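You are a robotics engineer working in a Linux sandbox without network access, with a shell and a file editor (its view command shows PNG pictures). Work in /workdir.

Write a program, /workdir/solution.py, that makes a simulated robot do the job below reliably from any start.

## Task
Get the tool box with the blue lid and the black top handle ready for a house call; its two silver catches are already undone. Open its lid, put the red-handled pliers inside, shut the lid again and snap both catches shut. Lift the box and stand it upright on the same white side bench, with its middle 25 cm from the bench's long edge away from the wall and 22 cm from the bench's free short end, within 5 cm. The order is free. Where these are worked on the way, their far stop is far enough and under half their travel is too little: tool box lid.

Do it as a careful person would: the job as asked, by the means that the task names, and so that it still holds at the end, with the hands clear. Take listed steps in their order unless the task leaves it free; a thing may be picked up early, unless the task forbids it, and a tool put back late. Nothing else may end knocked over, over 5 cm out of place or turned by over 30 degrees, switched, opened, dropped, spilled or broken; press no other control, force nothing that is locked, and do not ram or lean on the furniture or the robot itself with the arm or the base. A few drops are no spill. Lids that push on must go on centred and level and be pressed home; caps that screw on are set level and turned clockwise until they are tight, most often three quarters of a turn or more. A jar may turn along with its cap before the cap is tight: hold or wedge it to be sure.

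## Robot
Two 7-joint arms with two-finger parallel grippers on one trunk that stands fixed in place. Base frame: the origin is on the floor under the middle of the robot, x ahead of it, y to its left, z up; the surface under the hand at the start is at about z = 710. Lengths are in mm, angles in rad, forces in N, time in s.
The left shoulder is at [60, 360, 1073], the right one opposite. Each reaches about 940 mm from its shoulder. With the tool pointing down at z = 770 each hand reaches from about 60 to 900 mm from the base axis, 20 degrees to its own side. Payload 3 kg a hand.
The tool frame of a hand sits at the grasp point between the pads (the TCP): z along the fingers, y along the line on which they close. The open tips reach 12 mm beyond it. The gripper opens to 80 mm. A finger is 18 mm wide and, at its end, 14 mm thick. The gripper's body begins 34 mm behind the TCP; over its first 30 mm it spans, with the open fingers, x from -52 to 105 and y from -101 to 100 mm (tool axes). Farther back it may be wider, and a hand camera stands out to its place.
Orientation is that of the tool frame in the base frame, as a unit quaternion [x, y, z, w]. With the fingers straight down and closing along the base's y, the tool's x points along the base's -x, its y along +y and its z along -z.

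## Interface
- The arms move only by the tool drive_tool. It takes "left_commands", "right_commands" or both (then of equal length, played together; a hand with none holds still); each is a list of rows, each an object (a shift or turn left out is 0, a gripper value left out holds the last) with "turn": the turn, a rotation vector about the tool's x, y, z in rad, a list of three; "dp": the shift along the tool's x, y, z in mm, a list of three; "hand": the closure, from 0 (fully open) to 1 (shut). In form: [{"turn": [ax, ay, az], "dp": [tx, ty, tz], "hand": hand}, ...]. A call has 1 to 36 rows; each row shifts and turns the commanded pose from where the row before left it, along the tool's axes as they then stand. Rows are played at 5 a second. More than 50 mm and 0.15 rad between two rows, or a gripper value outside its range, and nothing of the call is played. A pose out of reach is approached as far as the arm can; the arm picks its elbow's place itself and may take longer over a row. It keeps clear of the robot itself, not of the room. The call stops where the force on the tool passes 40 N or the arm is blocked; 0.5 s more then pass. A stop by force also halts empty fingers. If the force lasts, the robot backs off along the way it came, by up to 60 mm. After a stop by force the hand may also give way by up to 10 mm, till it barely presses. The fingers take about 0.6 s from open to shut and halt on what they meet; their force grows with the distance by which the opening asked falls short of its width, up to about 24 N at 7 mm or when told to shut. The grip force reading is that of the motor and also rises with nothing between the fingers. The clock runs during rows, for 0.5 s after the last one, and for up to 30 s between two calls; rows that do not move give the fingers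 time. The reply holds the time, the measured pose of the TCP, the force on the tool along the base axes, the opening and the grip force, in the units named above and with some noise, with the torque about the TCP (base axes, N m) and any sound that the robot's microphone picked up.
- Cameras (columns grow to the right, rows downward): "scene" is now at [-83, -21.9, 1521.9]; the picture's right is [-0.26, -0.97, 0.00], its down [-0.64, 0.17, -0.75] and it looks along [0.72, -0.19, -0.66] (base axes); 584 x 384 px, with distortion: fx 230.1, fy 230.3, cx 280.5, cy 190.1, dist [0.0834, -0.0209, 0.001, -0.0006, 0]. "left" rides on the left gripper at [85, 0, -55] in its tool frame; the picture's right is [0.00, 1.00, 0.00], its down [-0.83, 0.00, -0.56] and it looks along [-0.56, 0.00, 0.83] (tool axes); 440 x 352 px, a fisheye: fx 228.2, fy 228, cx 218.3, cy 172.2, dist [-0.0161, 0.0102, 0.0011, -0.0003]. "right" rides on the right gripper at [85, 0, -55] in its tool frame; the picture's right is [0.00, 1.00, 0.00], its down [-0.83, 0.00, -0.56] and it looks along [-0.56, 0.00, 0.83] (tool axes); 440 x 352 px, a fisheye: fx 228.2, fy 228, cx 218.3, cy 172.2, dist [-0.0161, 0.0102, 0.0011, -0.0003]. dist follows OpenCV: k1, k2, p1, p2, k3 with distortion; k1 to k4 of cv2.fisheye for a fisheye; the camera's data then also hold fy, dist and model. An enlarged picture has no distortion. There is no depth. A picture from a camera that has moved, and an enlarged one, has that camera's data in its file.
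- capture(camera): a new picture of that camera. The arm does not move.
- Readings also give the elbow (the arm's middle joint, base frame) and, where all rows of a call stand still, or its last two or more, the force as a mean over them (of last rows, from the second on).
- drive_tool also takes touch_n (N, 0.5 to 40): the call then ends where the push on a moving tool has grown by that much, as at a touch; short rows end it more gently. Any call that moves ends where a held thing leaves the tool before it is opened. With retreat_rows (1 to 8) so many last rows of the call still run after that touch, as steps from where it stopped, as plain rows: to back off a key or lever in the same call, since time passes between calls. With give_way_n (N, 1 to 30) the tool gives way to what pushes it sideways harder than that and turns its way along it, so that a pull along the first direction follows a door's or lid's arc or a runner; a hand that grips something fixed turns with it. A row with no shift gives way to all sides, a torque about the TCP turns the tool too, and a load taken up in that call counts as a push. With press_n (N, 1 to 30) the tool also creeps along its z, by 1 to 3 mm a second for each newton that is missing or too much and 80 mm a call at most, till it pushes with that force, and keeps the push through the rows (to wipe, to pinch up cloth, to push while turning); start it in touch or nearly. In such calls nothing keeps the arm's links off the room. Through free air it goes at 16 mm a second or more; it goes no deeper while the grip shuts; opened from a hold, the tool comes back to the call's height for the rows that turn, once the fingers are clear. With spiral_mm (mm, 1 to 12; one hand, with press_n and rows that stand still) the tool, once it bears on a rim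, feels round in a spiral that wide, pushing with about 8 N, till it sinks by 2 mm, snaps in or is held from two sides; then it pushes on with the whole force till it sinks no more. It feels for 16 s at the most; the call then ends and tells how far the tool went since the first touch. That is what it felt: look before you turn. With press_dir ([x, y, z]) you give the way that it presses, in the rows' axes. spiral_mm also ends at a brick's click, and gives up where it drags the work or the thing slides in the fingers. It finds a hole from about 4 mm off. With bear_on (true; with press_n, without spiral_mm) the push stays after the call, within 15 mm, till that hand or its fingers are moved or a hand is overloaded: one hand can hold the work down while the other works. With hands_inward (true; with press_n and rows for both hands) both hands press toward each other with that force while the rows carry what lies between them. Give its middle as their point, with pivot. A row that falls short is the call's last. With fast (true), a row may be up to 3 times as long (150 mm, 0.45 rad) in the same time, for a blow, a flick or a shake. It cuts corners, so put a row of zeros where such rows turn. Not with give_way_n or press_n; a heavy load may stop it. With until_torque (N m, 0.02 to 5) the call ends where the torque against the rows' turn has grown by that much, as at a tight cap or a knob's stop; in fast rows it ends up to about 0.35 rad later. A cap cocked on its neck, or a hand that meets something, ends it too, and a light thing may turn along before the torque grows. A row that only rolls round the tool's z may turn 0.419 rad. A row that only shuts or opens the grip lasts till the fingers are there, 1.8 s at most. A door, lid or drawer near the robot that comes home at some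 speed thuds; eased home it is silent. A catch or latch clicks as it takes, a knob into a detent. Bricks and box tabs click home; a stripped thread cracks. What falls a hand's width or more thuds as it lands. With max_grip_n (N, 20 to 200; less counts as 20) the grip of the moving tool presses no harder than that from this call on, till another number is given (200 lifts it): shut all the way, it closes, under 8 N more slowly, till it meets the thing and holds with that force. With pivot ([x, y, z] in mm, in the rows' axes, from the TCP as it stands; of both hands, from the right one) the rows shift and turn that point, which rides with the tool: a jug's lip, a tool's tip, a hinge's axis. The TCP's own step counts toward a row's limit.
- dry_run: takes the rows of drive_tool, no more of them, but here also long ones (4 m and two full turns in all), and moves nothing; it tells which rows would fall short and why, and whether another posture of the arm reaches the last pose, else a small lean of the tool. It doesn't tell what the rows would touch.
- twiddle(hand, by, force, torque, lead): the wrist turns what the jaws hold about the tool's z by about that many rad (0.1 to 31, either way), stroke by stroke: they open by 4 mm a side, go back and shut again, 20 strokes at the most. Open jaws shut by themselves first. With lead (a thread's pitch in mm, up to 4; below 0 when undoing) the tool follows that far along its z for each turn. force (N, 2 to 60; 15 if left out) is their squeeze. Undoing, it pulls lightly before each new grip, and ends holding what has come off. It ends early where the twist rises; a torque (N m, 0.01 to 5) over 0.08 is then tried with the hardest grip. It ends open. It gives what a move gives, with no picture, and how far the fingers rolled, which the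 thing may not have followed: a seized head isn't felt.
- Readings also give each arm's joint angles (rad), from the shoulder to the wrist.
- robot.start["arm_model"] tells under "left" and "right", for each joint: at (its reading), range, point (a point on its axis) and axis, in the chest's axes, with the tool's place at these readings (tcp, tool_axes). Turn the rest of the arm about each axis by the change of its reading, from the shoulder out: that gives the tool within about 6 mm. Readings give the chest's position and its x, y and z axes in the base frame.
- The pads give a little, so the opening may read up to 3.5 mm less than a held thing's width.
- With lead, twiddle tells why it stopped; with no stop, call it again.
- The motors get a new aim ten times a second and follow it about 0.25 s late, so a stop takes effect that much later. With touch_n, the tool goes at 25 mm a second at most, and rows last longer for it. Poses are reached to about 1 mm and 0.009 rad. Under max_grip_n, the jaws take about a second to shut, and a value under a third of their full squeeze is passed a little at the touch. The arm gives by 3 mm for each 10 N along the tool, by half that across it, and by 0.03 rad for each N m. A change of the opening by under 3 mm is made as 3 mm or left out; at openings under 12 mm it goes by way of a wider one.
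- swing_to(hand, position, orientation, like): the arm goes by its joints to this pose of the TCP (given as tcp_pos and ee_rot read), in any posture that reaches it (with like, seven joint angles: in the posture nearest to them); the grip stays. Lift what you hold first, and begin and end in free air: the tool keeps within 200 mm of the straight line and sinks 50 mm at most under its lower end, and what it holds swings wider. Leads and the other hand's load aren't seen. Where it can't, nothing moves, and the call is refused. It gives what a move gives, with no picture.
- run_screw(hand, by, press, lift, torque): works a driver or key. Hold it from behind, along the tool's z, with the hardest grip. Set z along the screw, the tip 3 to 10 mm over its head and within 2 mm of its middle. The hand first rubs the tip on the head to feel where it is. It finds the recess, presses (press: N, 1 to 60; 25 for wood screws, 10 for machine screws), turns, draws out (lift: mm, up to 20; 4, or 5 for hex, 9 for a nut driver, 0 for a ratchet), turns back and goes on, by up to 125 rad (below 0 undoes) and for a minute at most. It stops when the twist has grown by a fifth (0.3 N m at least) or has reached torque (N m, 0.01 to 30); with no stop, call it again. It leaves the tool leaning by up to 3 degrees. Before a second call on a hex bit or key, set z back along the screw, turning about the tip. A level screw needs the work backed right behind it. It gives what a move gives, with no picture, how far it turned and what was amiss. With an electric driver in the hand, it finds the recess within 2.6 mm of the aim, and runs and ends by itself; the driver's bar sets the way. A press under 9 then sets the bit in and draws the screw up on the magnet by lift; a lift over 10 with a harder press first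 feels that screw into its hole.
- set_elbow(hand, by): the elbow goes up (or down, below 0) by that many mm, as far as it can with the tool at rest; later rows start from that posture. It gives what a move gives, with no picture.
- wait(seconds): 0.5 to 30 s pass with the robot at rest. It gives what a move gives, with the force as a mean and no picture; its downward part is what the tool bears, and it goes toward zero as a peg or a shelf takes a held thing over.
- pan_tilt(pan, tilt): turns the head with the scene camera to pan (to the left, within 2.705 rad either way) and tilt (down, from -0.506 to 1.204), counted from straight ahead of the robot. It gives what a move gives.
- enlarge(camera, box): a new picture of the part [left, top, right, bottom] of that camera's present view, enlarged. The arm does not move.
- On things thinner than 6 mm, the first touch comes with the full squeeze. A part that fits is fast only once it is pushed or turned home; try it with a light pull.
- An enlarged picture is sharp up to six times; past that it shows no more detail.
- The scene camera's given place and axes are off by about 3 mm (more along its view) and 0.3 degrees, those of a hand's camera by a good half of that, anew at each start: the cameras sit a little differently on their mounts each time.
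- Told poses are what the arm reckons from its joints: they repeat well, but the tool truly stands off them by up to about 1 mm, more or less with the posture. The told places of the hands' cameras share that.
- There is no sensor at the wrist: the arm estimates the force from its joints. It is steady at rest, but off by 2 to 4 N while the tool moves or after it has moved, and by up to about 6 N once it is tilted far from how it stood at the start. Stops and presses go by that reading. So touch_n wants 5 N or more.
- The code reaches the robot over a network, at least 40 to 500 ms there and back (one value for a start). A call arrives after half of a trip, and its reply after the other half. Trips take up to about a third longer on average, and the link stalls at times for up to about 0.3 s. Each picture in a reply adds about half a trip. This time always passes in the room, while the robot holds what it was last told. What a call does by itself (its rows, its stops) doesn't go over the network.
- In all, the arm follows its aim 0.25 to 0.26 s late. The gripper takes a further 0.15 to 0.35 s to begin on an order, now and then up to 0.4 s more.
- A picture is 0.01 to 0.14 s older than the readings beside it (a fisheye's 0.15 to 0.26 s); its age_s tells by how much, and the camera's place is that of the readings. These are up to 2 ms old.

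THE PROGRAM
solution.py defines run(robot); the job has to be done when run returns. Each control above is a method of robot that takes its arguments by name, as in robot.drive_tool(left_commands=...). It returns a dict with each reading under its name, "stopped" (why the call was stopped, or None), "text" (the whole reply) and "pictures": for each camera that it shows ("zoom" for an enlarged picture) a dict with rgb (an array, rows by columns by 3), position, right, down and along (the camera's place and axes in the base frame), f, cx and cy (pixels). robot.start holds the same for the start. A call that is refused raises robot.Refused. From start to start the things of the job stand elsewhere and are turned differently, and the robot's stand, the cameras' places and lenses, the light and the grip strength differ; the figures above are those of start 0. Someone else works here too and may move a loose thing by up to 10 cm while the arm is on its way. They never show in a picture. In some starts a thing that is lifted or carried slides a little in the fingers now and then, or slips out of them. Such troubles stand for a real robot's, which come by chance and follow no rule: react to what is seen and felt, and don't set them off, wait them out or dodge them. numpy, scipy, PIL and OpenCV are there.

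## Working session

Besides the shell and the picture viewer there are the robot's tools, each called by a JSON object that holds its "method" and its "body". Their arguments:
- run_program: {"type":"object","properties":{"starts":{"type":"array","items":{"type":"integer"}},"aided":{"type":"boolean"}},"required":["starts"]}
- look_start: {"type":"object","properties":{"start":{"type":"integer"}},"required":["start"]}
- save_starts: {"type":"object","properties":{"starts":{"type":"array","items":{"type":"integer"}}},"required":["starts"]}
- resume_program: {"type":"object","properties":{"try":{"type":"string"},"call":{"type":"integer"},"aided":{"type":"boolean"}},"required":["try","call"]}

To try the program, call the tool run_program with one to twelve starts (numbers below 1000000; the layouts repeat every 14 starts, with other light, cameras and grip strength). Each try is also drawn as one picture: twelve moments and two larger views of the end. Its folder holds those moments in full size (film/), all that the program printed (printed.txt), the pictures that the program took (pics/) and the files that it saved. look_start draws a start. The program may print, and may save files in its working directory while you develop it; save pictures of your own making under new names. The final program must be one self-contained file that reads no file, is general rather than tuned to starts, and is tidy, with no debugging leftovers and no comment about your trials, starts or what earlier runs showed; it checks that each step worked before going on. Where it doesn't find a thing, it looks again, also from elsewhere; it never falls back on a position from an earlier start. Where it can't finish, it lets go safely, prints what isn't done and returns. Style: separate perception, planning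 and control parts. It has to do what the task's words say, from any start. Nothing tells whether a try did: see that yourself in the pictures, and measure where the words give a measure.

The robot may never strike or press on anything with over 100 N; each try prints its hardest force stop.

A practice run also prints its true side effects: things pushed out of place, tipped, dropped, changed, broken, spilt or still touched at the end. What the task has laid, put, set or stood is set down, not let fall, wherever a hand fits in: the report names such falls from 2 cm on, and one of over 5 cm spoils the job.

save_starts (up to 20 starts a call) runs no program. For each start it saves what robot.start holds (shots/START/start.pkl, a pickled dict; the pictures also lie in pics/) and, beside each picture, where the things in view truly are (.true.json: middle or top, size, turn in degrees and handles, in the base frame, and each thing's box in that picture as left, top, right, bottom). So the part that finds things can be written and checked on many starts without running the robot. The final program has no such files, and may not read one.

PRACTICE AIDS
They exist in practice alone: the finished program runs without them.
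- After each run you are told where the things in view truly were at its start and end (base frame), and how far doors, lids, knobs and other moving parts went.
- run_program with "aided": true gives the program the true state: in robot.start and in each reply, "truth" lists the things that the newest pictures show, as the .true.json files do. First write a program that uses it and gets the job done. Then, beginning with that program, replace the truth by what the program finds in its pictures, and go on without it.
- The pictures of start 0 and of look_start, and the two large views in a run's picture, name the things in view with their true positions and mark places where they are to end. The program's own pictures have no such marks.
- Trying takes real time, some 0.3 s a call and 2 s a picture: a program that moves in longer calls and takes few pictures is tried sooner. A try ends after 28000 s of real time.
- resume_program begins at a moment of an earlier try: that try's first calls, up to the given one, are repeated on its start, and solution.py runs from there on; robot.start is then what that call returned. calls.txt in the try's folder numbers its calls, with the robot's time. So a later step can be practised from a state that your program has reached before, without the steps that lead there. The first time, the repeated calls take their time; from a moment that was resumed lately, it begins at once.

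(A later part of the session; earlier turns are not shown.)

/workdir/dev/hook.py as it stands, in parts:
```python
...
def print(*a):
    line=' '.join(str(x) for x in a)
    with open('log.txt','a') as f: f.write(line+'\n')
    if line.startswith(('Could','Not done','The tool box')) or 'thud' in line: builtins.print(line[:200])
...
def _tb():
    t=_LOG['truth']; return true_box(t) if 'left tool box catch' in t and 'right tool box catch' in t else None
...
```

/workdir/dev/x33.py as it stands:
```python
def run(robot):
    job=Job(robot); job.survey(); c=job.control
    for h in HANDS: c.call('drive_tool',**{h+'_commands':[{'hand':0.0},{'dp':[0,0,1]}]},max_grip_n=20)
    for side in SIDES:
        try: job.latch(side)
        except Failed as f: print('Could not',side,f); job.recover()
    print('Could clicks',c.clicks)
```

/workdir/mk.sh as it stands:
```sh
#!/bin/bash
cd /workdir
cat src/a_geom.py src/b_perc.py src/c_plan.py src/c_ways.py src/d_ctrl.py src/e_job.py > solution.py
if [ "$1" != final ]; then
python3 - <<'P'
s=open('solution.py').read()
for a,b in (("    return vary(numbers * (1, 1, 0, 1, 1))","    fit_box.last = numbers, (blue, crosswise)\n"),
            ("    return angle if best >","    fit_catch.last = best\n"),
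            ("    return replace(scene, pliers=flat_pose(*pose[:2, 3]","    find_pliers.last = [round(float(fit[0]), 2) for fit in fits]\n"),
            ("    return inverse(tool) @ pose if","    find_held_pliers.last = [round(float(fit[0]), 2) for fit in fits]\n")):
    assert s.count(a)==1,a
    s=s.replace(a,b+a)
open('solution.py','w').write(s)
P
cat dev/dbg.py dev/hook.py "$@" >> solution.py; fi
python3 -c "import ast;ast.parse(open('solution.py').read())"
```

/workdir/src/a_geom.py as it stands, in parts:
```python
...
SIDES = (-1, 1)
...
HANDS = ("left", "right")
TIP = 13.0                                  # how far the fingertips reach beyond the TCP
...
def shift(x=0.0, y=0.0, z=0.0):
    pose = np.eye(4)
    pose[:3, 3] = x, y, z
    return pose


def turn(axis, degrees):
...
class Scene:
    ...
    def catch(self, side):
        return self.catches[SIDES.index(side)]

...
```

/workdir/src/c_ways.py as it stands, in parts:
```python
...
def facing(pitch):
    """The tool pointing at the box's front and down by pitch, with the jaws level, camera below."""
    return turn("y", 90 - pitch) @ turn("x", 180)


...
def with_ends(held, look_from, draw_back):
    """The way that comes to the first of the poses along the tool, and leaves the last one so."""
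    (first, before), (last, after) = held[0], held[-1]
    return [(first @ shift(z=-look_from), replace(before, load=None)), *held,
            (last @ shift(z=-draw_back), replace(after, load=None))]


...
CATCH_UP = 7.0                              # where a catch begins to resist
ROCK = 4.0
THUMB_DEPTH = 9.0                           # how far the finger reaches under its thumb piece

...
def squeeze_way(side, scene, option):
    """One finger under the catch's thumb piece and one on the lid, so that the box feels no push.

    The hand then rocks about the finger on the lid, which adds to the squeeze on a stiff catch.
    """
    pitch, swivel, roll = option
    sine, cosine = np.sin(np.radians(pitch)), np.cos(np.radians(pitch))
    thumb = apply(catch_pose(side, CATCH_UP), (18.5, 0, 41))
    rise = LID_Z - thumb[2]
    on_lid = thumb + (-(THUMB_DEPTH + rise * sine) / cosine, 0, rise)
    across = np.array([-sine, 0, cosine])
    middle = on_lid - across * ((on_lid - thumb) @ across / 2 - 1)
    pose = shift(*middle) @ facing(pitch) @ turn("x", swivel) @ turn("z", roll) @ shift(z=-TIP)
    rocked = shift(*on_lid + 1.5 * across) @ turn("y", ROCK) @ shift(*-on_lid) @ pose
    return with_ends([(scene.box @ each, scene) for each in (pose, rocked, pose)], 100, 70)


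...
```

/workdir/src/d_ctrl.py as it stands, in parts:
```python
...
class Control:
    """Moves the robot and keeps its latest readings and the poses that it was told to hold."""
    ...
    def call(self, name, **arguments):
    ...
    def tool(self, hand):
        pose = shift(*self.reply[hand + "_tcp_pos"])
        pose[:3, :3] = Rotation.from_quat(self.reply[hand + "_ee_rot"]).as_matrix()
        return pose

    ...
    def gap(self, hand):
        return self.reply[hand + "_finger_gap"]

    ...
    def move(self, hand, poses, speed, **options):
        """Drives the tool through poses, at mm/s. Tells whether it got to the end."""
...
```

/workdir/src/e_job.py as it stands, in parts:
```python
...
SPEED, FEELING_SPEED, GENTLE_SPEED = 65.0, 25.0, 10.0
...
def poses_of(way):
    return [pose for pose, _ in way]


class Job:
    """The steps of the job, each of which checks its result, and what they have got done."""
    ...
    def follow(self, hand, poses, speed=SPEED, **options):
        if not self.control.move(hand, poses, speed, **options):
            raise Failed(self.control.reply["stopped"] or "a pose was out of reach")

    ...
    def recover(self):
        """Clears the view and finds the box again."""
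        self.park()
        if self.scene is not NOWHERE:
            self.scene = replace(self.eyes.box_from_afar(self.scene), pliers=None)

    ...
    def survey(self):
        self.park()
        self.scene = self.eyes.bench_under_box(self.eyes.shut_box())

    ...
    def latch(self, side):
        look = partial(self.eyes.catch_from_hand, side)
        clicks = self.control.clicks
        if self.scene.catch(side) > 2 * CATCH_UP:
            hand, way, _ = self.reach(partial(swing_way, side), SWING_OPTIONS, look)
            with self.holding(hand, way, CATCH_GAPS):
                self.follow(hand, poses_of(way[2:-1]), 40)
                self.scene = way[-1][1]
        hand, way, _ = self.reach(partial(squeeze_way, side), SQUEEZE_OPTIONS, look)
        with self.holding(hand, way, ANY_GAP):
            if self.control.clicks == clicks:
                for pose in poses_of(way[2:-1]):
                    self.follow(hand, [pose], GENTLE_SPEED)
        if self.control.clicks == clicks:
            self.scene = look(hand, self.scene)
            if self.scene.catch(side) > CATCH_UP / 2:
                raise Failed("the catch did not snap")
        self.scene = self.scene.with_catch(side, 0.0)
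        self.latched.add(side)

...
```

```bash
cd /workdir && cat src/a_geom.py
```

```text
"""Put the pliers into the tool box, shut and latch it, and carry it to its place on the bench.

Lengths are in mm and poses are 4 x 4 matrices in the base frame. The bench's frame has its origin
on the free corner of the top, x along the long edge and y along the short end, toward the wall.
The box's frame has its origin under the box's middle, with x toward the catches.
"""
import itertools
from collections import Counter, namedtuple
from contextlib import contextmanager, suppress
from dataclasses import dataclass, replace
from functools import partial

import cv2
import numpy as np
from scipy.ndimage import map_coordinates
from scipy.optimize import least_squares
from scipy.spatial.transform import Rotation

# ------------------------------------------------------------------------------------------------
# The job and the sizes of the things
# ------------------------------------------------------------------------------------------------
GOAL = np.array([220.0, 250.0])             # from the short end, from the long edge
BENCH_Z, BENCH_DEPTH, BENCH_SLAB = 710.0, 800.0, 25.0

HALF_DEPTH, HALF_LENGTH, FLOOR_Z, RIM_Z, LID_Z = 100.0, 200.0, 3.0, 124.0, 175.0
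HINGE, LID_OPEN = np.array([-102.0, 0.0, 124.0]), 105.0
TAB, TAB_WIDTH = np.array([112.0, 0.0, 128.0]), 70.0
BAR_Z, BAR_WIDTH, BAR_HALF_LENGTH = 203.0, 17.0, 74.0
CATCH_PIVOT, CATCH_WIDTH, CATCH_OPEN = np.array([106.0, 112.0, 92.0]), 36.0, 90.0
SIDES = (-1, 1)

# Spheres that make up the shut pliers, which lie along x with the head first: x, y, z, radius.
ALONG_HANDLE = np.linspace(-9, 81, 46)
PLIERS_HANDLES = np.vstack([np.column_stack([
    ALONG_HANDLE, side * np.interp(ALONG_HANDLE, (-9, 3, 23, 43), (15.3, 16.6, 19.4, 20.7)),
    np.full(46, 8.0), np.interp(ALONG_HANDLE, (-7, 3, 23), (7.8, 7.0, 6.3))]) for side in SIDES])
PLIERS_BULK = np.vstack([PLIERS_HANDLES[::9], [(-80, 0, 8, 7), (-62, 0, 8, 12), (-42, 0, 8, 12)]])
PLIERS_PIVOT, PLIERS_WIDTH = -45.0, 54.0

HANDS = ("left", "right")
TIP = 13.0                                  # how far the fingertips reach beyond the TCP
FULL_GAP, FINGER_WIDTH = 80.0, 18.0


class Failed(Exception):
    """A step could not be done."""


# ------------------------------------------------------------------------------------------------
# Geometry
# ------------------------------------------------------------------------------------------------
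def shift(x=0.0, y=0.0, z=0.0):
    pose = np.eye(4)
    pose[:3, 3] = x, y, z
    return pose


def turn(axis, degrees):
    pose = np.eye(4)
    i, j = {"x": (1, 2), "y": (2, 0), "z": (0, 1)}[axis]
    pose[i, i] = pose[j, j] = np.cos(np.radians(degrees))
    pose[j, i] = np.sin(np.radians(degrees))
    pose[i, j] = -pose[j, i]
    return pose


def flat_pose(x, y, degrees):
    """A frame that lies on the bench top."""
    return shift(x, y, BENCH_Z) @ turn("z", degrees)


def heading(pose):
    return np.degrees(np.arctan2(pose[1, 0], pose[0, 0]))


def inverse(pose):
    return np.linalg.inv(pose)


def apply(pose, points):
    return np.asarray(points, float) @ pose[:3, :3].T + pose[:3, 3]


def raised(pose, height):
    return shift(z=height) @ pose


def distance(a, b):
    return np.linalg.norm(a[:3, 3] - b[:3, 3])


def rotation_between(a, b):
    """The rotation vector, in a's axes, that turns pose a into pose b."""
    return Rotation.from_matrix(a[:3, :3].T @ b[:3, :3]).as_rotvec()


def densify(poses, step, angle):
    """The poses with others in between, no more than step mm and angle rad apart."""
    dense = [poses[0]]
    for a, b in zip(poses, poses[1:]):
        spin = rotation_between(a, b)
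        count = max(1, int(np.ceil(max(distance(a, b) / step, np.linalg.norm(spin) / angle))))
        for part in np.arange(1, count + 1) / count:
            pose = shift(*((1 - part) * a[:3, 3] + part * b[:3, 3]))
            pose[:3, :3] = a[:3, :3] @ Rotation.from_rotvec(part * spin).as_matrix()
            dense.append(pose)
    return dense


def lid_pose(angle):
    """Takes points of the shut lid to where they are at that opening, in the box's frame."""
    return shift(*HINGE) @ turn("y", -angle) @ shift(*-HINGE)


def catch_pose(side, angle):
    """A catch's frame in the box's frame: at its pivot, with z along the plate when shut."""
    return shift(*CATCH_PIVOT * (1, side, 1)) @ turn("y", angle)


def handle_centres(spread):
    """The centres of the handles' spheres when the pliers stand open by so many degrees."""
    return np.vstack([apply(shift(PLIERS_PIVOT) @ turn("z", side * spread / 2) @ shift(-PLIERS_PIVOT), half)
                      for side, half in zip(SIDES, np.split(PLIERS_HANDLES[:, :3], 2))])


@dataclass
class Scene:
    """What is known about the things."""
    bench: np.ndarray
    free_length: float                      # of the bench, from its short end to the clutter
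    box: np.ndarray
    lid: float = 0.0
    catches: tuple = (CATCH_OPEN, CATCH_OPEN)
    pliers: np.ndarray = None               # under their middle, x toward the handles
    spread: float = 0.0                     # how far the pliers stand open, in degrees
    load: np.ndarray = None                 # the pliers' pose in the tool's frame, while held

    def catch(self, side):
        return self.catches[SIDES.index(side)]

    def with_catch(self, side, angle):
        return replace(self, catches=tuple(angle if each == side else self.catch(each) for each in SIDES))


NOWHERE = Scene(flat_pose(6000, 0, 0), 0.0, flat_pose(6000, 0, 0))       # before anything is found


def is_in_box(scene, pose):
    return bool((np.abs(apply(inverse(scene.box), pose[:3, 3])[:2]) < (HALF_DEPTH, HALF_LENGTH)).all())


def block(frame, low, high):
    """A cuboid between two corners in a frame, as the pose of its middle and its half sizes."""
    low, high = np.array(low, float), np.array(high, float)
    return frame @ shift(*(low + high) / 2), np.abs(high - low) / 2


def box_parts(scene):
    """The tool box as a list of (colour, block), its body first."""
    x, y, lid = HALF_DEPTH, HALF_LENGTH, scene.box @ lid_pose(scene.lid)
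    parts = [("dark", block(scene.box, (-x, -y, 0), (x, y, RIM_Z))),
             ("blue", block(lid, (-x, -y, RIM_Z), (x, y, LID_Z))),
             ("blue", block(lid, (x, -150, RIM_Z), (108, 150, 132))),
             ("blue", block(lid, (108, -TAB_WIDTH / 2, RIM_Z), (115.7, TAB_WIDTH / 2, 132))),
             ("dark", block(lid, (-BAR_WIDTH / 2, -BAR_HALF_LENGTH, BAR_Z - 4),
                            (BAR_WIDTH / 2, BAR_HALF_LENGTH, BAR_Z + 4)))]
    for side in SIDES:
        catch = scene.box @ catch_pose(side, scene.catch(side))
        parts += [("dark", block(lid, (-7, side * 64, LID_Z), (7, side * BAR_HALF_LENGTH, BAR_Z - 4))),
                  ("silver", block(catch, (4.2, -17.7, -3), (6.2, 17.7, 43))),
                  ("silver", block(catch, (-2, -17.7, -2), (4.2, 17.7, 2))),
                  ("silver", block(catch, (-4, -17.7, 41), (4.2, 17.7, 43))),
                  ("silver", block(catch, (6.2, -10, 41), (18.5, 10, 43)))]
    return parts
```

```bash
cd /workdir && python3 - <<'P'
s=open('src/c_ways.py').read()
s=s.replace("ROCK = 4.0\n","WIGGLE = 9.0\n")
s=s.replace('''    The hand then rocks about the finger on the lid, which adds to the squeeze on a stiff catch.
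''','''    The hand then wiggles about the line between the pads, so that a stiff catch can slide on its pad.
''')
s=s.replace('''    pose = shift(*middle) @ facing(pitch) @ turn("x", swivel) @ turn("z", roll) @ shift(z=-TIP)
    rocked = shift(*on_lid + 1.5 * across) @ turn("y", ROCK) @ shift(*-on_lid) @ pose
    return with_ends([(scene.box @ each, scene) for each in (pose, rocked, pose)], 100, 70)
''','''    poses = [scene.box @ shift(*middle) @ facing(pitch) @ turn("x", swivel + wiggle) @ turn("z", roll) @ shift(z=-TIP)
             for wiggle in (0, WIGGLE, -WIGGLE, 0)]
    return with_ends([(pose, scene) for pose in poses], 100, 70)
''')
open('src/c_ways.py','w').write(s)
s=open('src/e_job.py').read()
s=s.replace('''            if self.control.clicks == clicks:
                for pose in poses_of(way[2:-1]):
                    self.follow(hand, [pose], GENTLE_SPEED)
''','''            for pose in poses_of(way[2:-1]):
                if self.control.clicks == clicks:
                    self.control.move(hand, [pose], FEELING_SPEED)
''')
open('src/e_job.py','w').write(s)
P
./mk.sh dev/x33.py
```

```text
(no output)
```

{"method": "run_program", "body": {"starts": [121,124,126,128,130,131], "aided": true}}

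```text
start 121: the program ran to its end; ended at 114 s after 50 calls; force stops 0; side effects: none; picture: runs/041_start121/film.png
truly, at the start (base frame, mm): tool box lid middle [745.0, 93.0, 874.0], turned to -0.0 degrees (shut 0.0, open 105.0); pliers middle [472.0, -192.0, 718.0], turned -104.0 degrees; tool box middle [745.0, 94.0, 771.0], turned -146.0 degrees; left tool box catch middle [766.0, 261.0, 796.0], turned to 90.0 degrees (shut 0.0, open 90.0); right tool box catch middle [581.0, 136.0, 796.0], turned to 90.0 degrees (shut 0.0, open 90.0); white side bench top [601.0, -35.0, 710.0], turned -135.0 degrees
truly, at the end (base frame, mm): tool box lid middle [746.0, 92.0, 874.0], turned to -0.0 degrees (shut 0.0, open 105.0); pliers middle [472.0, -192.0, 718.0], turned -104.0 degrees; tool box middle [746.0, 93.0, 771.0], turned -146.0 degrees; left tool box catch middle [779.0, 243.0, 828.0], turned to 0.0 degrees (shut 0.0, open 90.0); right tool box catch middle [593.0, 118.0, 828.0], turned to 0.0 degrees (shut 0.0, open 90.0); white side bench top [601.0, -35.0, 710.0], turned -135.0 degrees
truly, parts that move: tool box lid turns from 0 (shut) to 105 (open) degrees: -0 at the start, -0 to -0 on the way, -0 at the end; left tool box catch turns from 0 (shut) to 90 (open) degrees: 90 at the start, 0 to 90 on the way, 0 at the end; right tool box catch turns from 0 (shut) to 90 (open) degrees: 90 at the start, 0 to 90 on the way, 0 at the end
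Could clicks 2

start 124: the program ran to its end; ended at 122 s after 66 calls; force stops 0; side effects: none; picture: runs/041_start124/film.png
truly, at the start (base frame, mm): tool box lid middle [818.0, 25.0, 874.0], turned to -0.0 degrees (shut 0.0, open 105.0); pliers middle [352.0, -116.0, 718.0], turned 114.0 degrees; tool box middle [817.0, 26.0, 771.0], turned -121.0 degrees; left tool box catch middle [766.0, 187.0, 796.0], turned to 90.0 degrees (shut 0.0, open 90.0); right tool box catch middle [651.0, -5.0, 796.0], turned to 90.0 degrees (shut 0.0, open 90.0); white side bench top [566.0, -71.0, 710.0], turned -135.0 degrees
truly, at the end (base frame, mm): tool box lid middle [821.0, 24.0, 874.0], turned to -0.0 degrees (shut 0.0, open 105.0); pliers middle [352.0, -116.0, 718.0], turned 114.0 degrees; tool box middle [821.0, 24.0, 771.0], turned -120.0 degrees; left tool box catch middle [786.0, 175.0, 828.0], turned to 0.0 degrees (shut 0.0, open 90.0); right tool box catch middle [670.0, -17.0, 828.0], turned to 5.2 degrees (shut 0.0, open 90.0); white side bench top [566.0, -71.0, 710.0], turned -135.0 degrees
truly, parts that move: tool box lid turns from 0 (shut) to 105 (open) degrees: -0 at the start, -0 to -0 on the way, -0 at the end; left tool box catch turns from 0 (shut) to 90 (open) degrees: 90 at the start, 0 to 90 on the way, 0 at the end; right tool box catch turns from 0 (shut) to 90 (open) degrees: 90 at the start, 3.3 to 90 on the way, 5.2 at the end
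Could not 1 the catch did not snap
Could clicks 1

start 126: the program ran to its end; ended at 127 s after 69 calls; force stops 0; side effects: none; picture: runs/041_start126/film.png
truly, at the start (base frame, mm): tool box lid middle [670.0, 80.0, 874.0], turned to -0.0 degrees (shut 0.0, open 105.0); pliers middle [594.0, -231.0, 718.0], turned 126.0 degrees; tool box middle [669.0, 80.0, 771.0], turned -133.0 degrees; left tool box catch middle [651.0, 249.0, 796.0], turned to 90.0 degrees (shut 0.0, open 90.0); right tool box catch middle [500.0, 84.0, 796.0], turned to 90.0 degrees (shut 0.0, open 90.0); portable television middle [830.0, -288.0, 835.0], turned -135.0 degrees
truly, at the end (base frame, mm): tool box lid middle [677.0, 74.0, 874.0], turned to -0.0 degrees (shut 0.0, open 105.0); pliers middle [594.0, -231.0, 718.0], turned 126.0 degrees; tool box middle [677.0, 74.0, 771.0], turned -131.0 degrees; left tool box catch middle [671.0, 228.0, 828.0], turned to 0.0 degrees (shut 0.0, open 90.0); right tool box catch middle [510.0, 72.0, 816.0], turned to 46.2 degrees (shut 0.0, open 90.0)
truly, parts that move: tool box lid turns from 0 (shut) to 105 (open) degrees: -0 at the start, -0 to -0 on the way, -0 at the end; left tool box catch turns from 0 (shut) to 90 (open) degrees: 90 at the start, 0 to 90 on the way, 0 at the end; right tool box catch turns from 0 (shut) to 90 (open) degrees: 90 at the start, 3.2 to 90 on the way, 46.2 at the end
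Could not 1 the catch did not snap
Could clicks 1

start 128: the program ran to its end; ended at 116 s after 59 calls; force stops 0; side effects: none; picture: runs/041_start128/film.png
truly, at the start (base frame, mm): tool box lid middle [699.0, 102.0, 874.0], turned to -0.0 degrees (shut 0.0, open 105.0); pliers middle [390.0, -222.0, 718.0], turned 75.0 degrees; tool box middle [698.0, 102.0, 771.0], turned -45.0 degrees; left tool box catch middle [529.0, 92.0, 796.0], turned to 90.0 degrees (shut 0.0, open 90.0); right tool box catch middle [687.0, -67.0, 796.0], turned to 90.0 degrees (shut 0.0, open 90.0); white side bench top [566.0, -71.0, 710.0], turned -135.0 degrees
truly, at the end (base frame, mm): tool box lid middle [701.0, 104.0, 874.0], turned to -0.0 degrees (shut 0.0, open 105.0); pliers middle [390.0, -222.0, 718.0], turned 75.0 degrees; tool box middle [701.0, 103.0, 771.0], turned -46.0 degrees; left tool box catch middle [545.0, 107.0, 828.0], turned to 5.1 degrees (shut 0.0, open 90.0); right tool box catch middle [703.0, -51.0, 828.0], turned to 0.0 degrees (shut 0.0, open 90.0); white side bench top [566.0, -71.0, 710.0], turned -135.0 degrees; portable television middle [795.0, -324.0, 835.0], turned -135.0 degrees; small black monitor middle [925.0, -352.0, 910.0], turned -135.0 degrees
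truly, parts that move: tool box lid turns from 0 (shut) to 105 (open) degrees: -0 at the start, -0 to -0 on the way, -0 at the end; left tool box catch turns from 0 (shut) to 90 (open) degrees: 90 at the start, 3.3 to 90 on the way, 5.1 at the end; right tool box catch turns from 0 (shut) to 90 (open) degrees: 90 at the start, -0 to 90 on the way, 0 at the end
Could not -1 the catch did not snap
Could clicks 1

start 130: the program ran to its end; ended at 116 s after 63 calls; force stops 0; side effects: none; picture: runs/041_start130/film.png
truly, at the start (base frame, mm): tool box lid middle [736.0, 58.0, 874.0], turned to -0.0 degrees (shut 0.0, open 105.0); pliers middle [515.0, -53.0, 718.0], turned -6.0 degrees; tool box middle [736.0, 57.0, 771.0], turned -58.0 degrees; left tool box catch middle [569.0, 85.0, 796.0], turned to 90.0 degrees (shut 0.0, open 90.0); right tool box catch middle [687.0, -105.0, 796.0], turned to 90.0 degrees (shut 0.0, open 90.0); white side bench top [566.0, -71.0, 710.0], turned -135.0 degrees
truly, at the end (base frame, mm): tool box lid middle [738.0, 57.0, 874.0], turned to -0.0 degrees (shut 0.0, open 105.0); pliers middle [515.0, -53.0, 718.0], turned -6.0 degrees; tool box middle [738.0, 57.0, 771.0], turned -58.0 degrees; left tool box catch middle [587.0, 96.0, 828.0], turned to 5.1 degrees (shut 0.0, open 90.0); right tool box catch middle [706.0, -94.0, 828.0], turned to 0.0 degrees (shut 0.0, open 90.0); white side bench top [566.0, -71.0, 710.0], turned -135.0 degrees; portable television middle [795.0, -324.0, 835.0], turned -135.0 degrees; small black monitor middle [925.0, -352.0, 910.0], turned -135.0 degrees; brown power board middle [820.0, -502.0, 751.0], turned -129.0 degrees
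truly, parts that move: tool box lid turns from 0 (shut) to 105 (open) degrees: -0 at the start, -0 to -0 on the way, -0 at the end; left tool box catch turns from 0 (shut) to 90 (open) degrees: 90 at the start, 3.6 to 90 on the way, 5.1 at the end; right tool box catch turns from 0 (shut) to 90 (open) degrees: 90 at the start, 0 to 90 on the way, 0 at the end
Could not -1 the catch did not snap
Could clicks 1

start 131: the program ran to its end; ended at 129 s after 68 calls; force stops 0; side effects: none; picture: runs/041_start131/film.png
truly, at the start (base frame, mm): tool box lid middle [686.0, 225.0, 874.0], turned to -0.0 degrees (shut 0.0, open 105.0); pliers middle [609.0, -180.0, 718.0], turned -161.0 degrees; tool box middle [686.0, 225.0, 771.0], turned -122.0 degrees; left tool box catch middle [638.0, 387.0, 796.0], turned to 90.0 degrees (shut 0.0, open 90.0); right tool box catch middle [519.0, 198.0, 796.0], turned to 90.0 degrees (shut 0.0, open 90.0); white side bench top [566.0, 0.0, 710.0], turned -135.0 degrees
truly, at the end (base frame, mm): tool box lid middle [688.0, 224.0, 874.0], turned to -0.0 degrees (shut 0.0, open 105.0); pliers middle [609.0, -180.0, 718.0], turned -161.0 degrees; tool box middle [687.0, 225.0, 771.0], turned -122.0 degrees; left tool box catch middle [656.0, 376.0, 828.0], turned to 0.0 degrees (shut 0.0, open 90.0); right tool box catch middle [536.0, 187.0, 828.0], turned to 5.2 degrees (shut 0.0, open 90.0); white side bench top [566.0, 0.0, 710.0], turned -135.0 degrees
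truly, parts that move: tool box lid turns from 0 (shut) to 105 (open) degrees: -0 at the start, -0 to -0 on the way, -0 at the end; left tool box catch turns from 0 (shut) to 90 (open) degrees: 90 at the start, 0 to 90 on the way, 0 at the end; right tool box catch turns from 0 (shut) to 90 (open) degrees: 90 at the start, 3.2 to 90 on the way, 5.2 at the end
Could not 1 the catch did not snap
Could clicks 1
```

```bash
cd /workdir && for d in runs/03[0-6]_*; do [ -f $d/log.txt ] && echo $d $(grep -E "gap 5[3-9]|gap 60" $d/log.txt | awk '{print $2"/"$4}' | tr '\n' ' ') "|" $(grep -E "gap 3[5-6]" $d/log.txt | awk '{print $4}' | tr '\n' ' '); done; grep -h "held\|up to about" runs/036_start119/printed.txt | head
```

```text
runs/034_start1 53.5/21.2 54.0/20.5 54.2/20.9 | 21.3 20.7
runs/034_start10 54.0/40.1 53.3/40.5 | 42.7 42.1
runs/034_start11 53.2/38.8 53.2/38.8 53.8/37.9 53.8/38.0 | 39.2 38.7
runs/034_start12 |
runs/034_start13 53.3/23.3 54.9/22.8 54.3/23.1 | 23.1 23.1
runs/034_start3 53.9/41.5 53.5/41.1 | 42.6 43.5
runs/034_start9 53.0/34.9 53.0/32.5 | 35.2 34.9
runs/035_start10 |
runs/036_start114 53.1/44.9 54.0/43.6 54.0/43.2 | 45.1 45.2
runs/036_start115 53.3/32.3 54.0/32.1 53.3/32.1 | 33.1 33.5
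runs/036_start116 53.3/30.8 53.8/29.6 54.2/29.9 | 30.9 30.9
runs/036_start117 53.2/35.8 54.3/34.7 57.0/35.0 | 35.9 36.1
runs/036_start118 53.2/42.8 54.0/42.6 53.2/41.2 | 43.3 43.7
runs/036_start119 53.3/28.6 54.5/28.4 54.7/28.3 | 28.6 28.5
runs/036_start12 53.2/38.2 53.2/37.9 53.2/38.2 53.6/37.8 54.4/36.7 54.8/37.1 | 37.9 37.7
runs/036_start8 54.3/25.9 53.4/26.5 53.6/25.3 54.5/24.9 | 26.0 26.2
```

```bash
cd /workdir && cat src/c_plan.py; cat runs/041_start126/log.txt
```

```text
# ------------------------------------------------------------------------------------------------
# Planning: the arms and the room
# ------------------------------------------------------------------------------------------------
class Arm:
    """Kinematics and bulk of one arm. All methods take many postures at once."""

    def __init__(self, model, chest):
        self.rest = np.array(model["at"])
        self.low, self.high = np.array(model["range"]).T
        self.points = np.array(model["point"]) + chest
        self.axes = np.array(model["axis"])
        self.axes /= np.linalg.norm(self.axes, axis=1, keepdims=True)
        self.skew = np.array([np.cross(np.eye(3), axis) for axis in self.axes])
        self.tool = shift(*np.array(model["tcp"]) + chest)
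        self.tool[:3, :3] = Rotation.from_matrix(np.array(model["tool_axes"]).T).as_matrix()

    def forward(self, q):
        """The tool's pose, and a point and the axis of each joint."""
        change = (np.atleast_2d(q) - self.rest)[..., None, None]
        spins = np.eye(3) + np.sin(change) * self.skew + (1 - np.cos(change)) * (self.skew @ self.skew)
        count = len(spins)
        link = np.tile(np.eye(4), (count, 1, 1))
        points, axes = np.empty((count, 7, 3)), np.empty((count, 7, 3))
        for i in range(7):
            points[:, i] = link[:, :3, :3] @ self.points[i] + link[:, :3, 3]
            axes[:, i] = link[:, :3, :3] @ self.axes[i]
            link[:, :3, :3] = link[:, :3, :3] @ spins[:, i]
            link[:, :3, 3] = points[:, i] - link[:, :3, :3] @ self.points[i]
        return link @ self.tool, points, axes

    def solve(self, q, pose, rounds):
        """Moves postures to a pose by the least joint motion, as the robot does; tells which arrive."""
        lever = 200.0
        for _ in range(rounds + 1):
            tool, points, axes = self.forward(q)
            spin = Rotation.from_matrix(pose[:3, :3] @ tool[:, :3, :3].transpose(0, 2, 1)).as_rotvec()
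            error = np.hstack([pose[:3, 3] - tool[:, :3, 3], lever * spin])
            arrived = np.linalg.norm(error, axis=1) < 1.5
            if arrived.all():
                break
            columns = np.dstack([np.cross(axes, tool[:, None, :3, 3] - points), lever * axes])
            normal = columns.transpose(0, 2, 1) @ columns + 20 * np.eye(6)
            step = (columns @ np.linalg.solve(normal, error[..., None]))[..., 0]
            step *= np.minimum(1, 0.4 / (np.abs(step).max(axis=1, keepdims=True) + 1e-9))
            q = np.clip(q + step, self.low, self.high)
        return q, arrived

    def slack(self, q):
        """How far, in rad, postures are from a joint's stop, a straight or folded elbow and a singular wrist."""
        stops = np.minimum(q - self.low, self.high - q).min(axis=-1)
        elbow, wrist = q[..., 3], q[..., 5]
        return np.min([stops, elbow - 0.6, 2.95 - elbow, np.abs(wrist) + 0.2], axis=0)

    def spheres(self, q):
        """Centres and radii of spheres that cover the arm and the hand's body, without the fingers."""
        tool, points, axes = self.forward(q)
        shoulder, bend, elbow, wrist, flange = (points[:, i] for i in (1, 2, 3, 5, 6))
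        back = -tool[:, :3, 2]
        forearm = axes[:, 4] * np.sign(np.sum(axes[:, 4] * (wrist - elbow), axis=1))[:, None]
        top = flange + 107 * back
        across = -np.sign(self.points[0, 1]) * axes[:, 5]
        parts = [(shoulder, 125), ((shoulder + bend) / 2, 75), (0.2 * shoulder + 0.8 * bend, 70),
                 (elbow + 50 * axes[:, 3], 65), (elbow - 50 * axes[:, 3], 65),
                 (wrist - 300 * forearm, 68), (wrist - 220 * forearm, 62),
                 (wrist - 140 * forearm + 60 * across, 52), (wrist - 70 * forearm + 82 * across, 42),
                 (wrist + 75 * across, 56), (wrist, 56),
                 (top + 45 * back, 52), (top - 20 * back, 52), (flange + 30 * back, 56)]
        links = np.stack([centre for centre, _ in parts], axis=1)
        hand = HAND_SPHERES[:, :3] @ tool[:, :3, :3].transpose(0, 2, 1) + tool[:, None, :3, 3]
        radii = np.r_[[radius for _, radius in parts], HAND_SPHERES[:, 3]]
        return np.concatenate([links, hand], axis=1), radii


# The hand's body and its camera in the tool's frame: x, y, z, radius.
HAND_SPHERES = np.array(
    [(0, y, -57, 24) for y in (-78, -52, -26, 0, 26, 52, 78)]
    + [(0, y, -80, 30) for y in (-72, -36, 0, 36, 72)]
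    + [(x, y, -46, 12) for x in (-12, 12) for y in (-89, 89)]
    + [(-34, 0, -62, 18), (48, 0, -72, 18)]
    + [(88, y, z, 17) for y in (-8, 8) for z in (-51, -72)], float)
UPPER_ARM_SPHERES = 9                       # those that may lie near the arm's own base


def gap_to_blocks(points, blocks):
    """The signed distance from points to the nearest block."""
    nearest = np.full(points.shape[:-1], np.inf)
    for pose, half in blocks:
        outside = np.abs((points - pose[:3, 3]) @ pose[:3, :3]) - half
        gap = np.linalg.norm(np.maximum(outside, 0), axis=-1) + np.minimum(outside.max(axis=-1), 0)
        nearest = np.minimum(nearest, gap)
    return nearest


def room_blocks(scene):
    """The bench, the wall, the space over the clutter, and the robot's trunk."""
    far = 2500
    return [block(scene.bench, (0, 0, -BENCH_Z), (far, BENCH_DEPTH, 0)),
            block(scene.bench, (-far, BENCH_DEPTH, -BENCH_Z), (far, far, far)),
            block(scene.bench, (scene.free_length, -far, -BENCH_Z), (far, far, far)),
            block(np.eye(4), (-200, -480, 0), (170, 480, 745)),
            block(np.eye(4), (-250, -110, 0), (-10, 110, 1620))]


def box_blocks(scene):
    """The tool box; with its lid open it is hollow."""
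    blocks = [part for _, part in box_parts(scene)]
    if scene.lid < 75:
        return blocks
    x, y = HALF_DEPTH, HALF_LENGTH
    for side in SIDES:
        blocks += [block(scene.box, (side * x, -y, 0), (side * (x - 3), y, RIM_Z)),
                   block(scene.box, (-x, side * y, 0), (x, side * (y - 3), RIM_Z))]
    return blocks[1:]


NEUTRAL_POSTURE = np.array([0.2, 0.2, 0.0, 1.9, 0.0, 1.0, -0.4])
JOINT_LEAP = 0.7                            # rad in one short step of the tool: the wrist is singular
# Margins to the joints' stops, to the room, to the box and to a leap of the joints.
LEAST_MARGINS, AMPLE_MARGINS = (0.06, 12, 2, 0), (0.45, 70, 15, 0.45)
EASY_COST, HARD_COST, RANK_COST = 0.5, 4.0, 0.03


@dataclass
class Plan:
    """A way for one tool, with the postures that the arm takes along it."""
    hand: str
    option: object
    postures: np.ndarray
    cost: float


class Planner:
    """Finds postures and ways that keep the arms within reach and clear of everything."""

    def __init__(self, start):
        chest = np.array(start["chest position"])
        self.arms = {hand: Arm(start["arm_model"][hand], chest) for hand in HANDS}
        self.random = np.random.default_rng(0)
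        self.parked = {}
        for hand, arm in self.arms.items():
            place = arm.points[0] + (270, 90 * np.sign(arm.points[0, 1]), 130)
            q = self.postures_at(hand, shift(*place) @ turn("y", 180))
            self.parked[hand] = q[np.abs(q - NEUTRAL_POSTURE).sum(axis=1).argmin()]

    def gaps(self, hand, q, scene, other):
        """For each posture, the least gap to the room and the robot, and that to the box."""
        arm = self.arms[hand]
        centres, radii = arm.spheres(q)
        room = gap_to_blocks(centres[:, 1:], room_blocks(scene)) - radii[1:]
        column = block(shift(*arm.points[0]), (-80, -80, -340), (80, 80, 70))
        own = gap_to_blocks(centres[:, UPPER_ARM_SPHERES:], [column]) - radii[UPPER_ARM_SPHERES:]
        links = len(radii) - len(HAND_SPHERES) - 1
        room[:, links:] += 15
        wide = np.minimum(room.min(axis=1), own.min(axis=1) - 20)
        if other is not None:
            others, other_radii = self.arms[other_hand(hand)].spheres(other)
            between = np.linalg.norm(centres[:, :, None] - others[0], axis=-1) - radii[:, None] - other_radii
            wide = np.minimum(wide, between.min(axis=(1, 2)) - 20)
        if scene.load is not None:
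            tool = arm.forward(q)[0] @ scene.load
            load = PLIERS_BULK[:, :3] @ tool[:, :3, :3].transpose(0, 2, 1) + tool[:, None, :3, 3]
            centres, radii = np.concatenate([centres, load], axis=1), np.r_[radii, PLIERS_BULK[:, 3]]
        near = gap_to_blocks(centres, box_blocks(scene) + room_blocks(scene)[1:3]) - radii
        return np.minimum(wide, near[:, :links + 1].min(axis=1) + 10), near.min(axis=1)

    def postures_at(self, hand, pose):
        """Distinct postures that reach a pose, the elbow at various heights."""
        arm = self.arms[hand]
        x, y = pose[:2, 3] - arm.points[0, :2]
        aim = np.arctan2(y, x) * arm.axes[0, 2]
        seeds = np.array([(aim + swivel, 0.5, -swivel, 1.8, forearm, 0.9, roll) for swivel, forearm, roll
                          in itertools.product((-1.2, -0.6, 0, 0.6, 1.2), (-1.6, 0, 1.6), (-2.6, -0.8, 1.0))])
        q, arrived = arm.solve(seeds, pose, 25)
        q = q[arrived]
        return q[np.unique(np.round(q / 0.25), axis=0, return_index=True)[1]]

    def follow(self, hand, way, other, starts=None, option=None):
        """The best plan along a way of (pose, scene) pairs, or None."""
        arm = self.arms[hand]
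        q = self.postures_at(hand, way[0][0]) if starts is None else np.atleast_2d(starts)
        trail, least = np.empty((len(q), 0, 7)), np.full((len(q), 4), np.inf)
        for (before, _), (after, scene) in zip(way[:1] + way, way):
            if not len(q):
                return None
            first, calm = trail.shape[1], np.inf
            for pose in densify([before, after], 35, 0.15)[1:]:
                moved, arrived = arm.solve(q, pose, 4)
                calm = np.minimum(calm, arrived * (JOINT_LEAP - np.abs(moved - q).max(axis=1)))
                q = moved
                trail = np.concatenate([trail, q[:, None]], axis=1)
            part = trail[:, first:].reshape(-1, 7)
            margins = np.column_stack([arm.slack(part), *self.gaps(hand, part, scene, other)])
            least = np.minimum(least, np.column_stack([margins.reshape(len(q), -1, 3).min(axis=1), calm]))
            good = (least > LEAST_MARGINS).all(axis=1)
            q, trail, least = q[good], trail[good], least[good]
        if not len(q):
            return None
        wanting = np.maximum(0, 1 - least / AMPLE_MARGINS)
        elbow_drop = np.maximum(0, arm.points[0, 2] + 150 - arm.forward(trail[:, 0])[1][:, 3, 2])
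        cost = (wanting ** 2 @ (4, 3, 3, 4) + elbow_drop / 400
                + 0.1 * np.abs(trail[:, 0] - NEUTRAL_POSTURE).sum(axis=1))
        best = np.argmin(cost)
        return Plan(hand, option, trail[best], cost[best])

    def choose(self, make_way, scene, options):
        """The best plan for either hand, while the other is parked; early options are preferred."""
        best = None
        for rank, option in enumerate(options):
            if best and best.cost < EASY_COST + RANK_COST * rank:
                break
            way = make_way(scene, option)
            for hand in HANDS:
                plan = self.follow(hand, way, self.parked[other_hand(hand)], option=option)
                if plan:
                    plan.cost += RANK_COST * rank
                    best = plan if not best or plan.cost < best.cost else best
        return best

    def is_easy(self, make_way, scene, options):
        """Whether some option can be followed with margins to spare."""
        plans = (self.follow(hand, make_way(scene, option), self.parked[other_hand(hand)])
                 for option in options for hand in HANDS)
        return any(plan and plan.cost < HARD_COST for plan in plans)

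    def is_clear(self, hand, a, b, scene, other, margin):
        """Whether the straight swing between two postures keeps clear, fingers included."""
        arm = self.arms[hand]
        q = np.linspace(a, b, 2 + int(np.abs(b - a).max() / 0.04))
        wide, near = self.gaps(hand, q, scene, other)
        tool = arm.forward(q)[0]
        tips = np.array([(0, -45, 0), (0, 45, 0)]) @ tool[:, :3, :3].transpose(0, 2, 1) + tool[:, None, :3, 3]
        fingers = gap_to_blocks(tips, room_blocks(scene) + box_blocks(scene)).min(axis=1) - 15
        gap = np.minimum(wide, np.minimum(near, fingers))
        return gap.min() >= min(margin, gap[0] - 1, gap[-1] - 1)

    def swing(self, hand, a, b, scene, other):
        """Postures to swing through on the way from a to b, or None."""
        arm = self.arms[hand]
        for margin in (45, 25):
            if self.is_clear(hand, a, b, scene, other, margin):
                return [b]
            for spread in np.linspace(0.2, 1.0, 150):
                middle = a + (b - a) * self.random.uniform(0.2, 0.8, 7) + self.random.normal(0, spread / 2, 7)
                if (arm.slack(middle) > 0.1
                        and min(gap[0] for gap in self.gaps(hand, middle, scene, other)) > margin + 30
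                        and self.is_clear(hand, a, middle, scene, other, margin)
                        and self.is_clear(hand, middle, b, scene, other, margin)):
                    return [middle, b]
        return None


def other_hand(hand):
    return HANDS[hand == HANDS[0]]


 #2 scene box [1.0, 1.0] dz 0.6 lid 0.0 prior -0.1,-3.3,-2.3deg fit 0.2,-3.9,0.0deg true lid -0.0
[17] plan left 0.5 [50, 0, 130]
 #4 left box [0.98, 0.96] dz 0.9 lid 0.0 prior 0.2,-3.9,0.0deg fit -0.8,1.4,-0.1deg true lid -0.0
 #4 catch -1 90 q 0.95 true 90.0
  gap 35.9 gf 18.2
[39] plan left 0.4 [33, 0, -90]
 #5 left box [0.98, 0.99] dz 0.1 lid 0.0 prior -0.8,1.4,-0.4deg fit 0.7,1.1,-0.5deg true lid -0.0
 #5 catch -1 11 q 0.94 true 10.1
  gap 56.0 gf 18.3
  [56] drive_tool ['heard: click'] {'l': 53.2, 'r': 80.0}
[61] plan right 0.7 [40, 180, 80]
 #6 right box [1.0, 1.0] dz -0.6 lid 0.0 prior 2.5,0.4,0.0deg fit 3.0,-0.9,0.4deg true lid -0.0
 #6 catch 1 87 q 0.86 true 90.0
  gap 35.9 gf 18.9
[92] plan right 0.6 [33, 0, -90]
 #7 right box [0.89, 0.88] dz 0.3 lid 0.0 prior 3.0,-0.9,0.4deg fit 1.2,-1.3,0.3deg true lid -0.0
 #7 catch 1 10 q 0.95 true 9.4
  gap 56.3 gf 20.8
  [111] drive_tool ['stopped in row 4 (right hand): the held thing left the tool; the commanded pose is now the measured one'] {'l': 80.0, 'r': 23.5}
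 #8 right box [0.84, 0.82] dz 0.5 lid 0.0 prior 9.3,0.1,-1.4deg fit 1.0,-1.0,-0.0deg true lid -0.0
 #8 catch 1 45 q 0.83 true 46.2
Could not 1 the catch did not snap
 #10 scene box [0.99, 1.0] dz 0.6 lid 0.0 prior -0.5,-3.7,-0.0deg fit 0.2,-3.8,-0.2deg true lid -0.0
Could clicks 1
```

```bash
cd /workdir && python3 - <<'P'
s=open('src/c_ways.py').read()
s=s.replace("WIGGLE = 9.0\n","")
s=s.replace('''    The hand then wiggles about the line between the pads, so that a stiff catch can slide on its pad.
''','''    The hand then nudges a stiff catch with the lower finger, as far as the box's weight backs it.
''')
s=s.replace('''    poses = [scene.box @ shift(*middle) @ facing(pitch) @ turn("x", swivel + wiggle) @ turn("z", roll) @ shift(z=-TIP)
             for wiggle in (0, WIGGLE, -WIGGLE, 0)]
    return with_ends([(pose, scene) for pose in poses], 100, 70)
''','''    pose = shift(*middle) @ facing(pitch) @ turn("x", swivel) @ turn("z", roll) @ shift(z=-TIP)
    poses = [shift(*on_lid) @ turn("y", rock) @ shift(*-on_lid) @ pose @ shift(z=push)
             for push, rock in ((0, 0), (4, 0), (5, 2), (6, 4), (7, 6))]
    return with_ends([(scene.box @ pose, scene) for pose in poses], 100, 70)
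''')
open('src/c_ways.py','w').write(s)
s=open('src/e_job.py').read()
s=s.replace('''                    self.control.move(hand, [pose], FEELING_SPEED)
''','''                    self.control.move(hand, [pose], GENTLE_SPEED)
''')
open('src/e_job.py','w').write(s)
P
cat > dev/x34.py <<'P'

_move=Control.move
def move(self,hand,poses,speed,**k):
    r=_move(self,hand,poses,speed,**k)
    if speed==GENTLE_SPEED:
        B=_tb(); f=np.array(self.reply[hand+'_force'])
        print('Could: nudge gap',self.gap(hand),'gf',self.reply[hand+'_gripper_force'],'force',np.round(self.tool(hand)[:3,:3].T@f,1),'clicks',self.clicks)
    return r
Control.move=move
def run(robot):
    job=Job(robot); job.survey(); c=job.control
    for h in HANDS: c.call('drive_tool',**{h+'_commands':[{'hand':0.0},{'dp':[0,0,1]}]},max_grip_n=20)
    for side in SIDES:
        try: job.latch(side)
        except Failed as f: print('Could not',side,f); job.recover()
    print('Could clicks',c.clicks)
P
./mk.sh dev/x34.py
```

```text
(no output)
```

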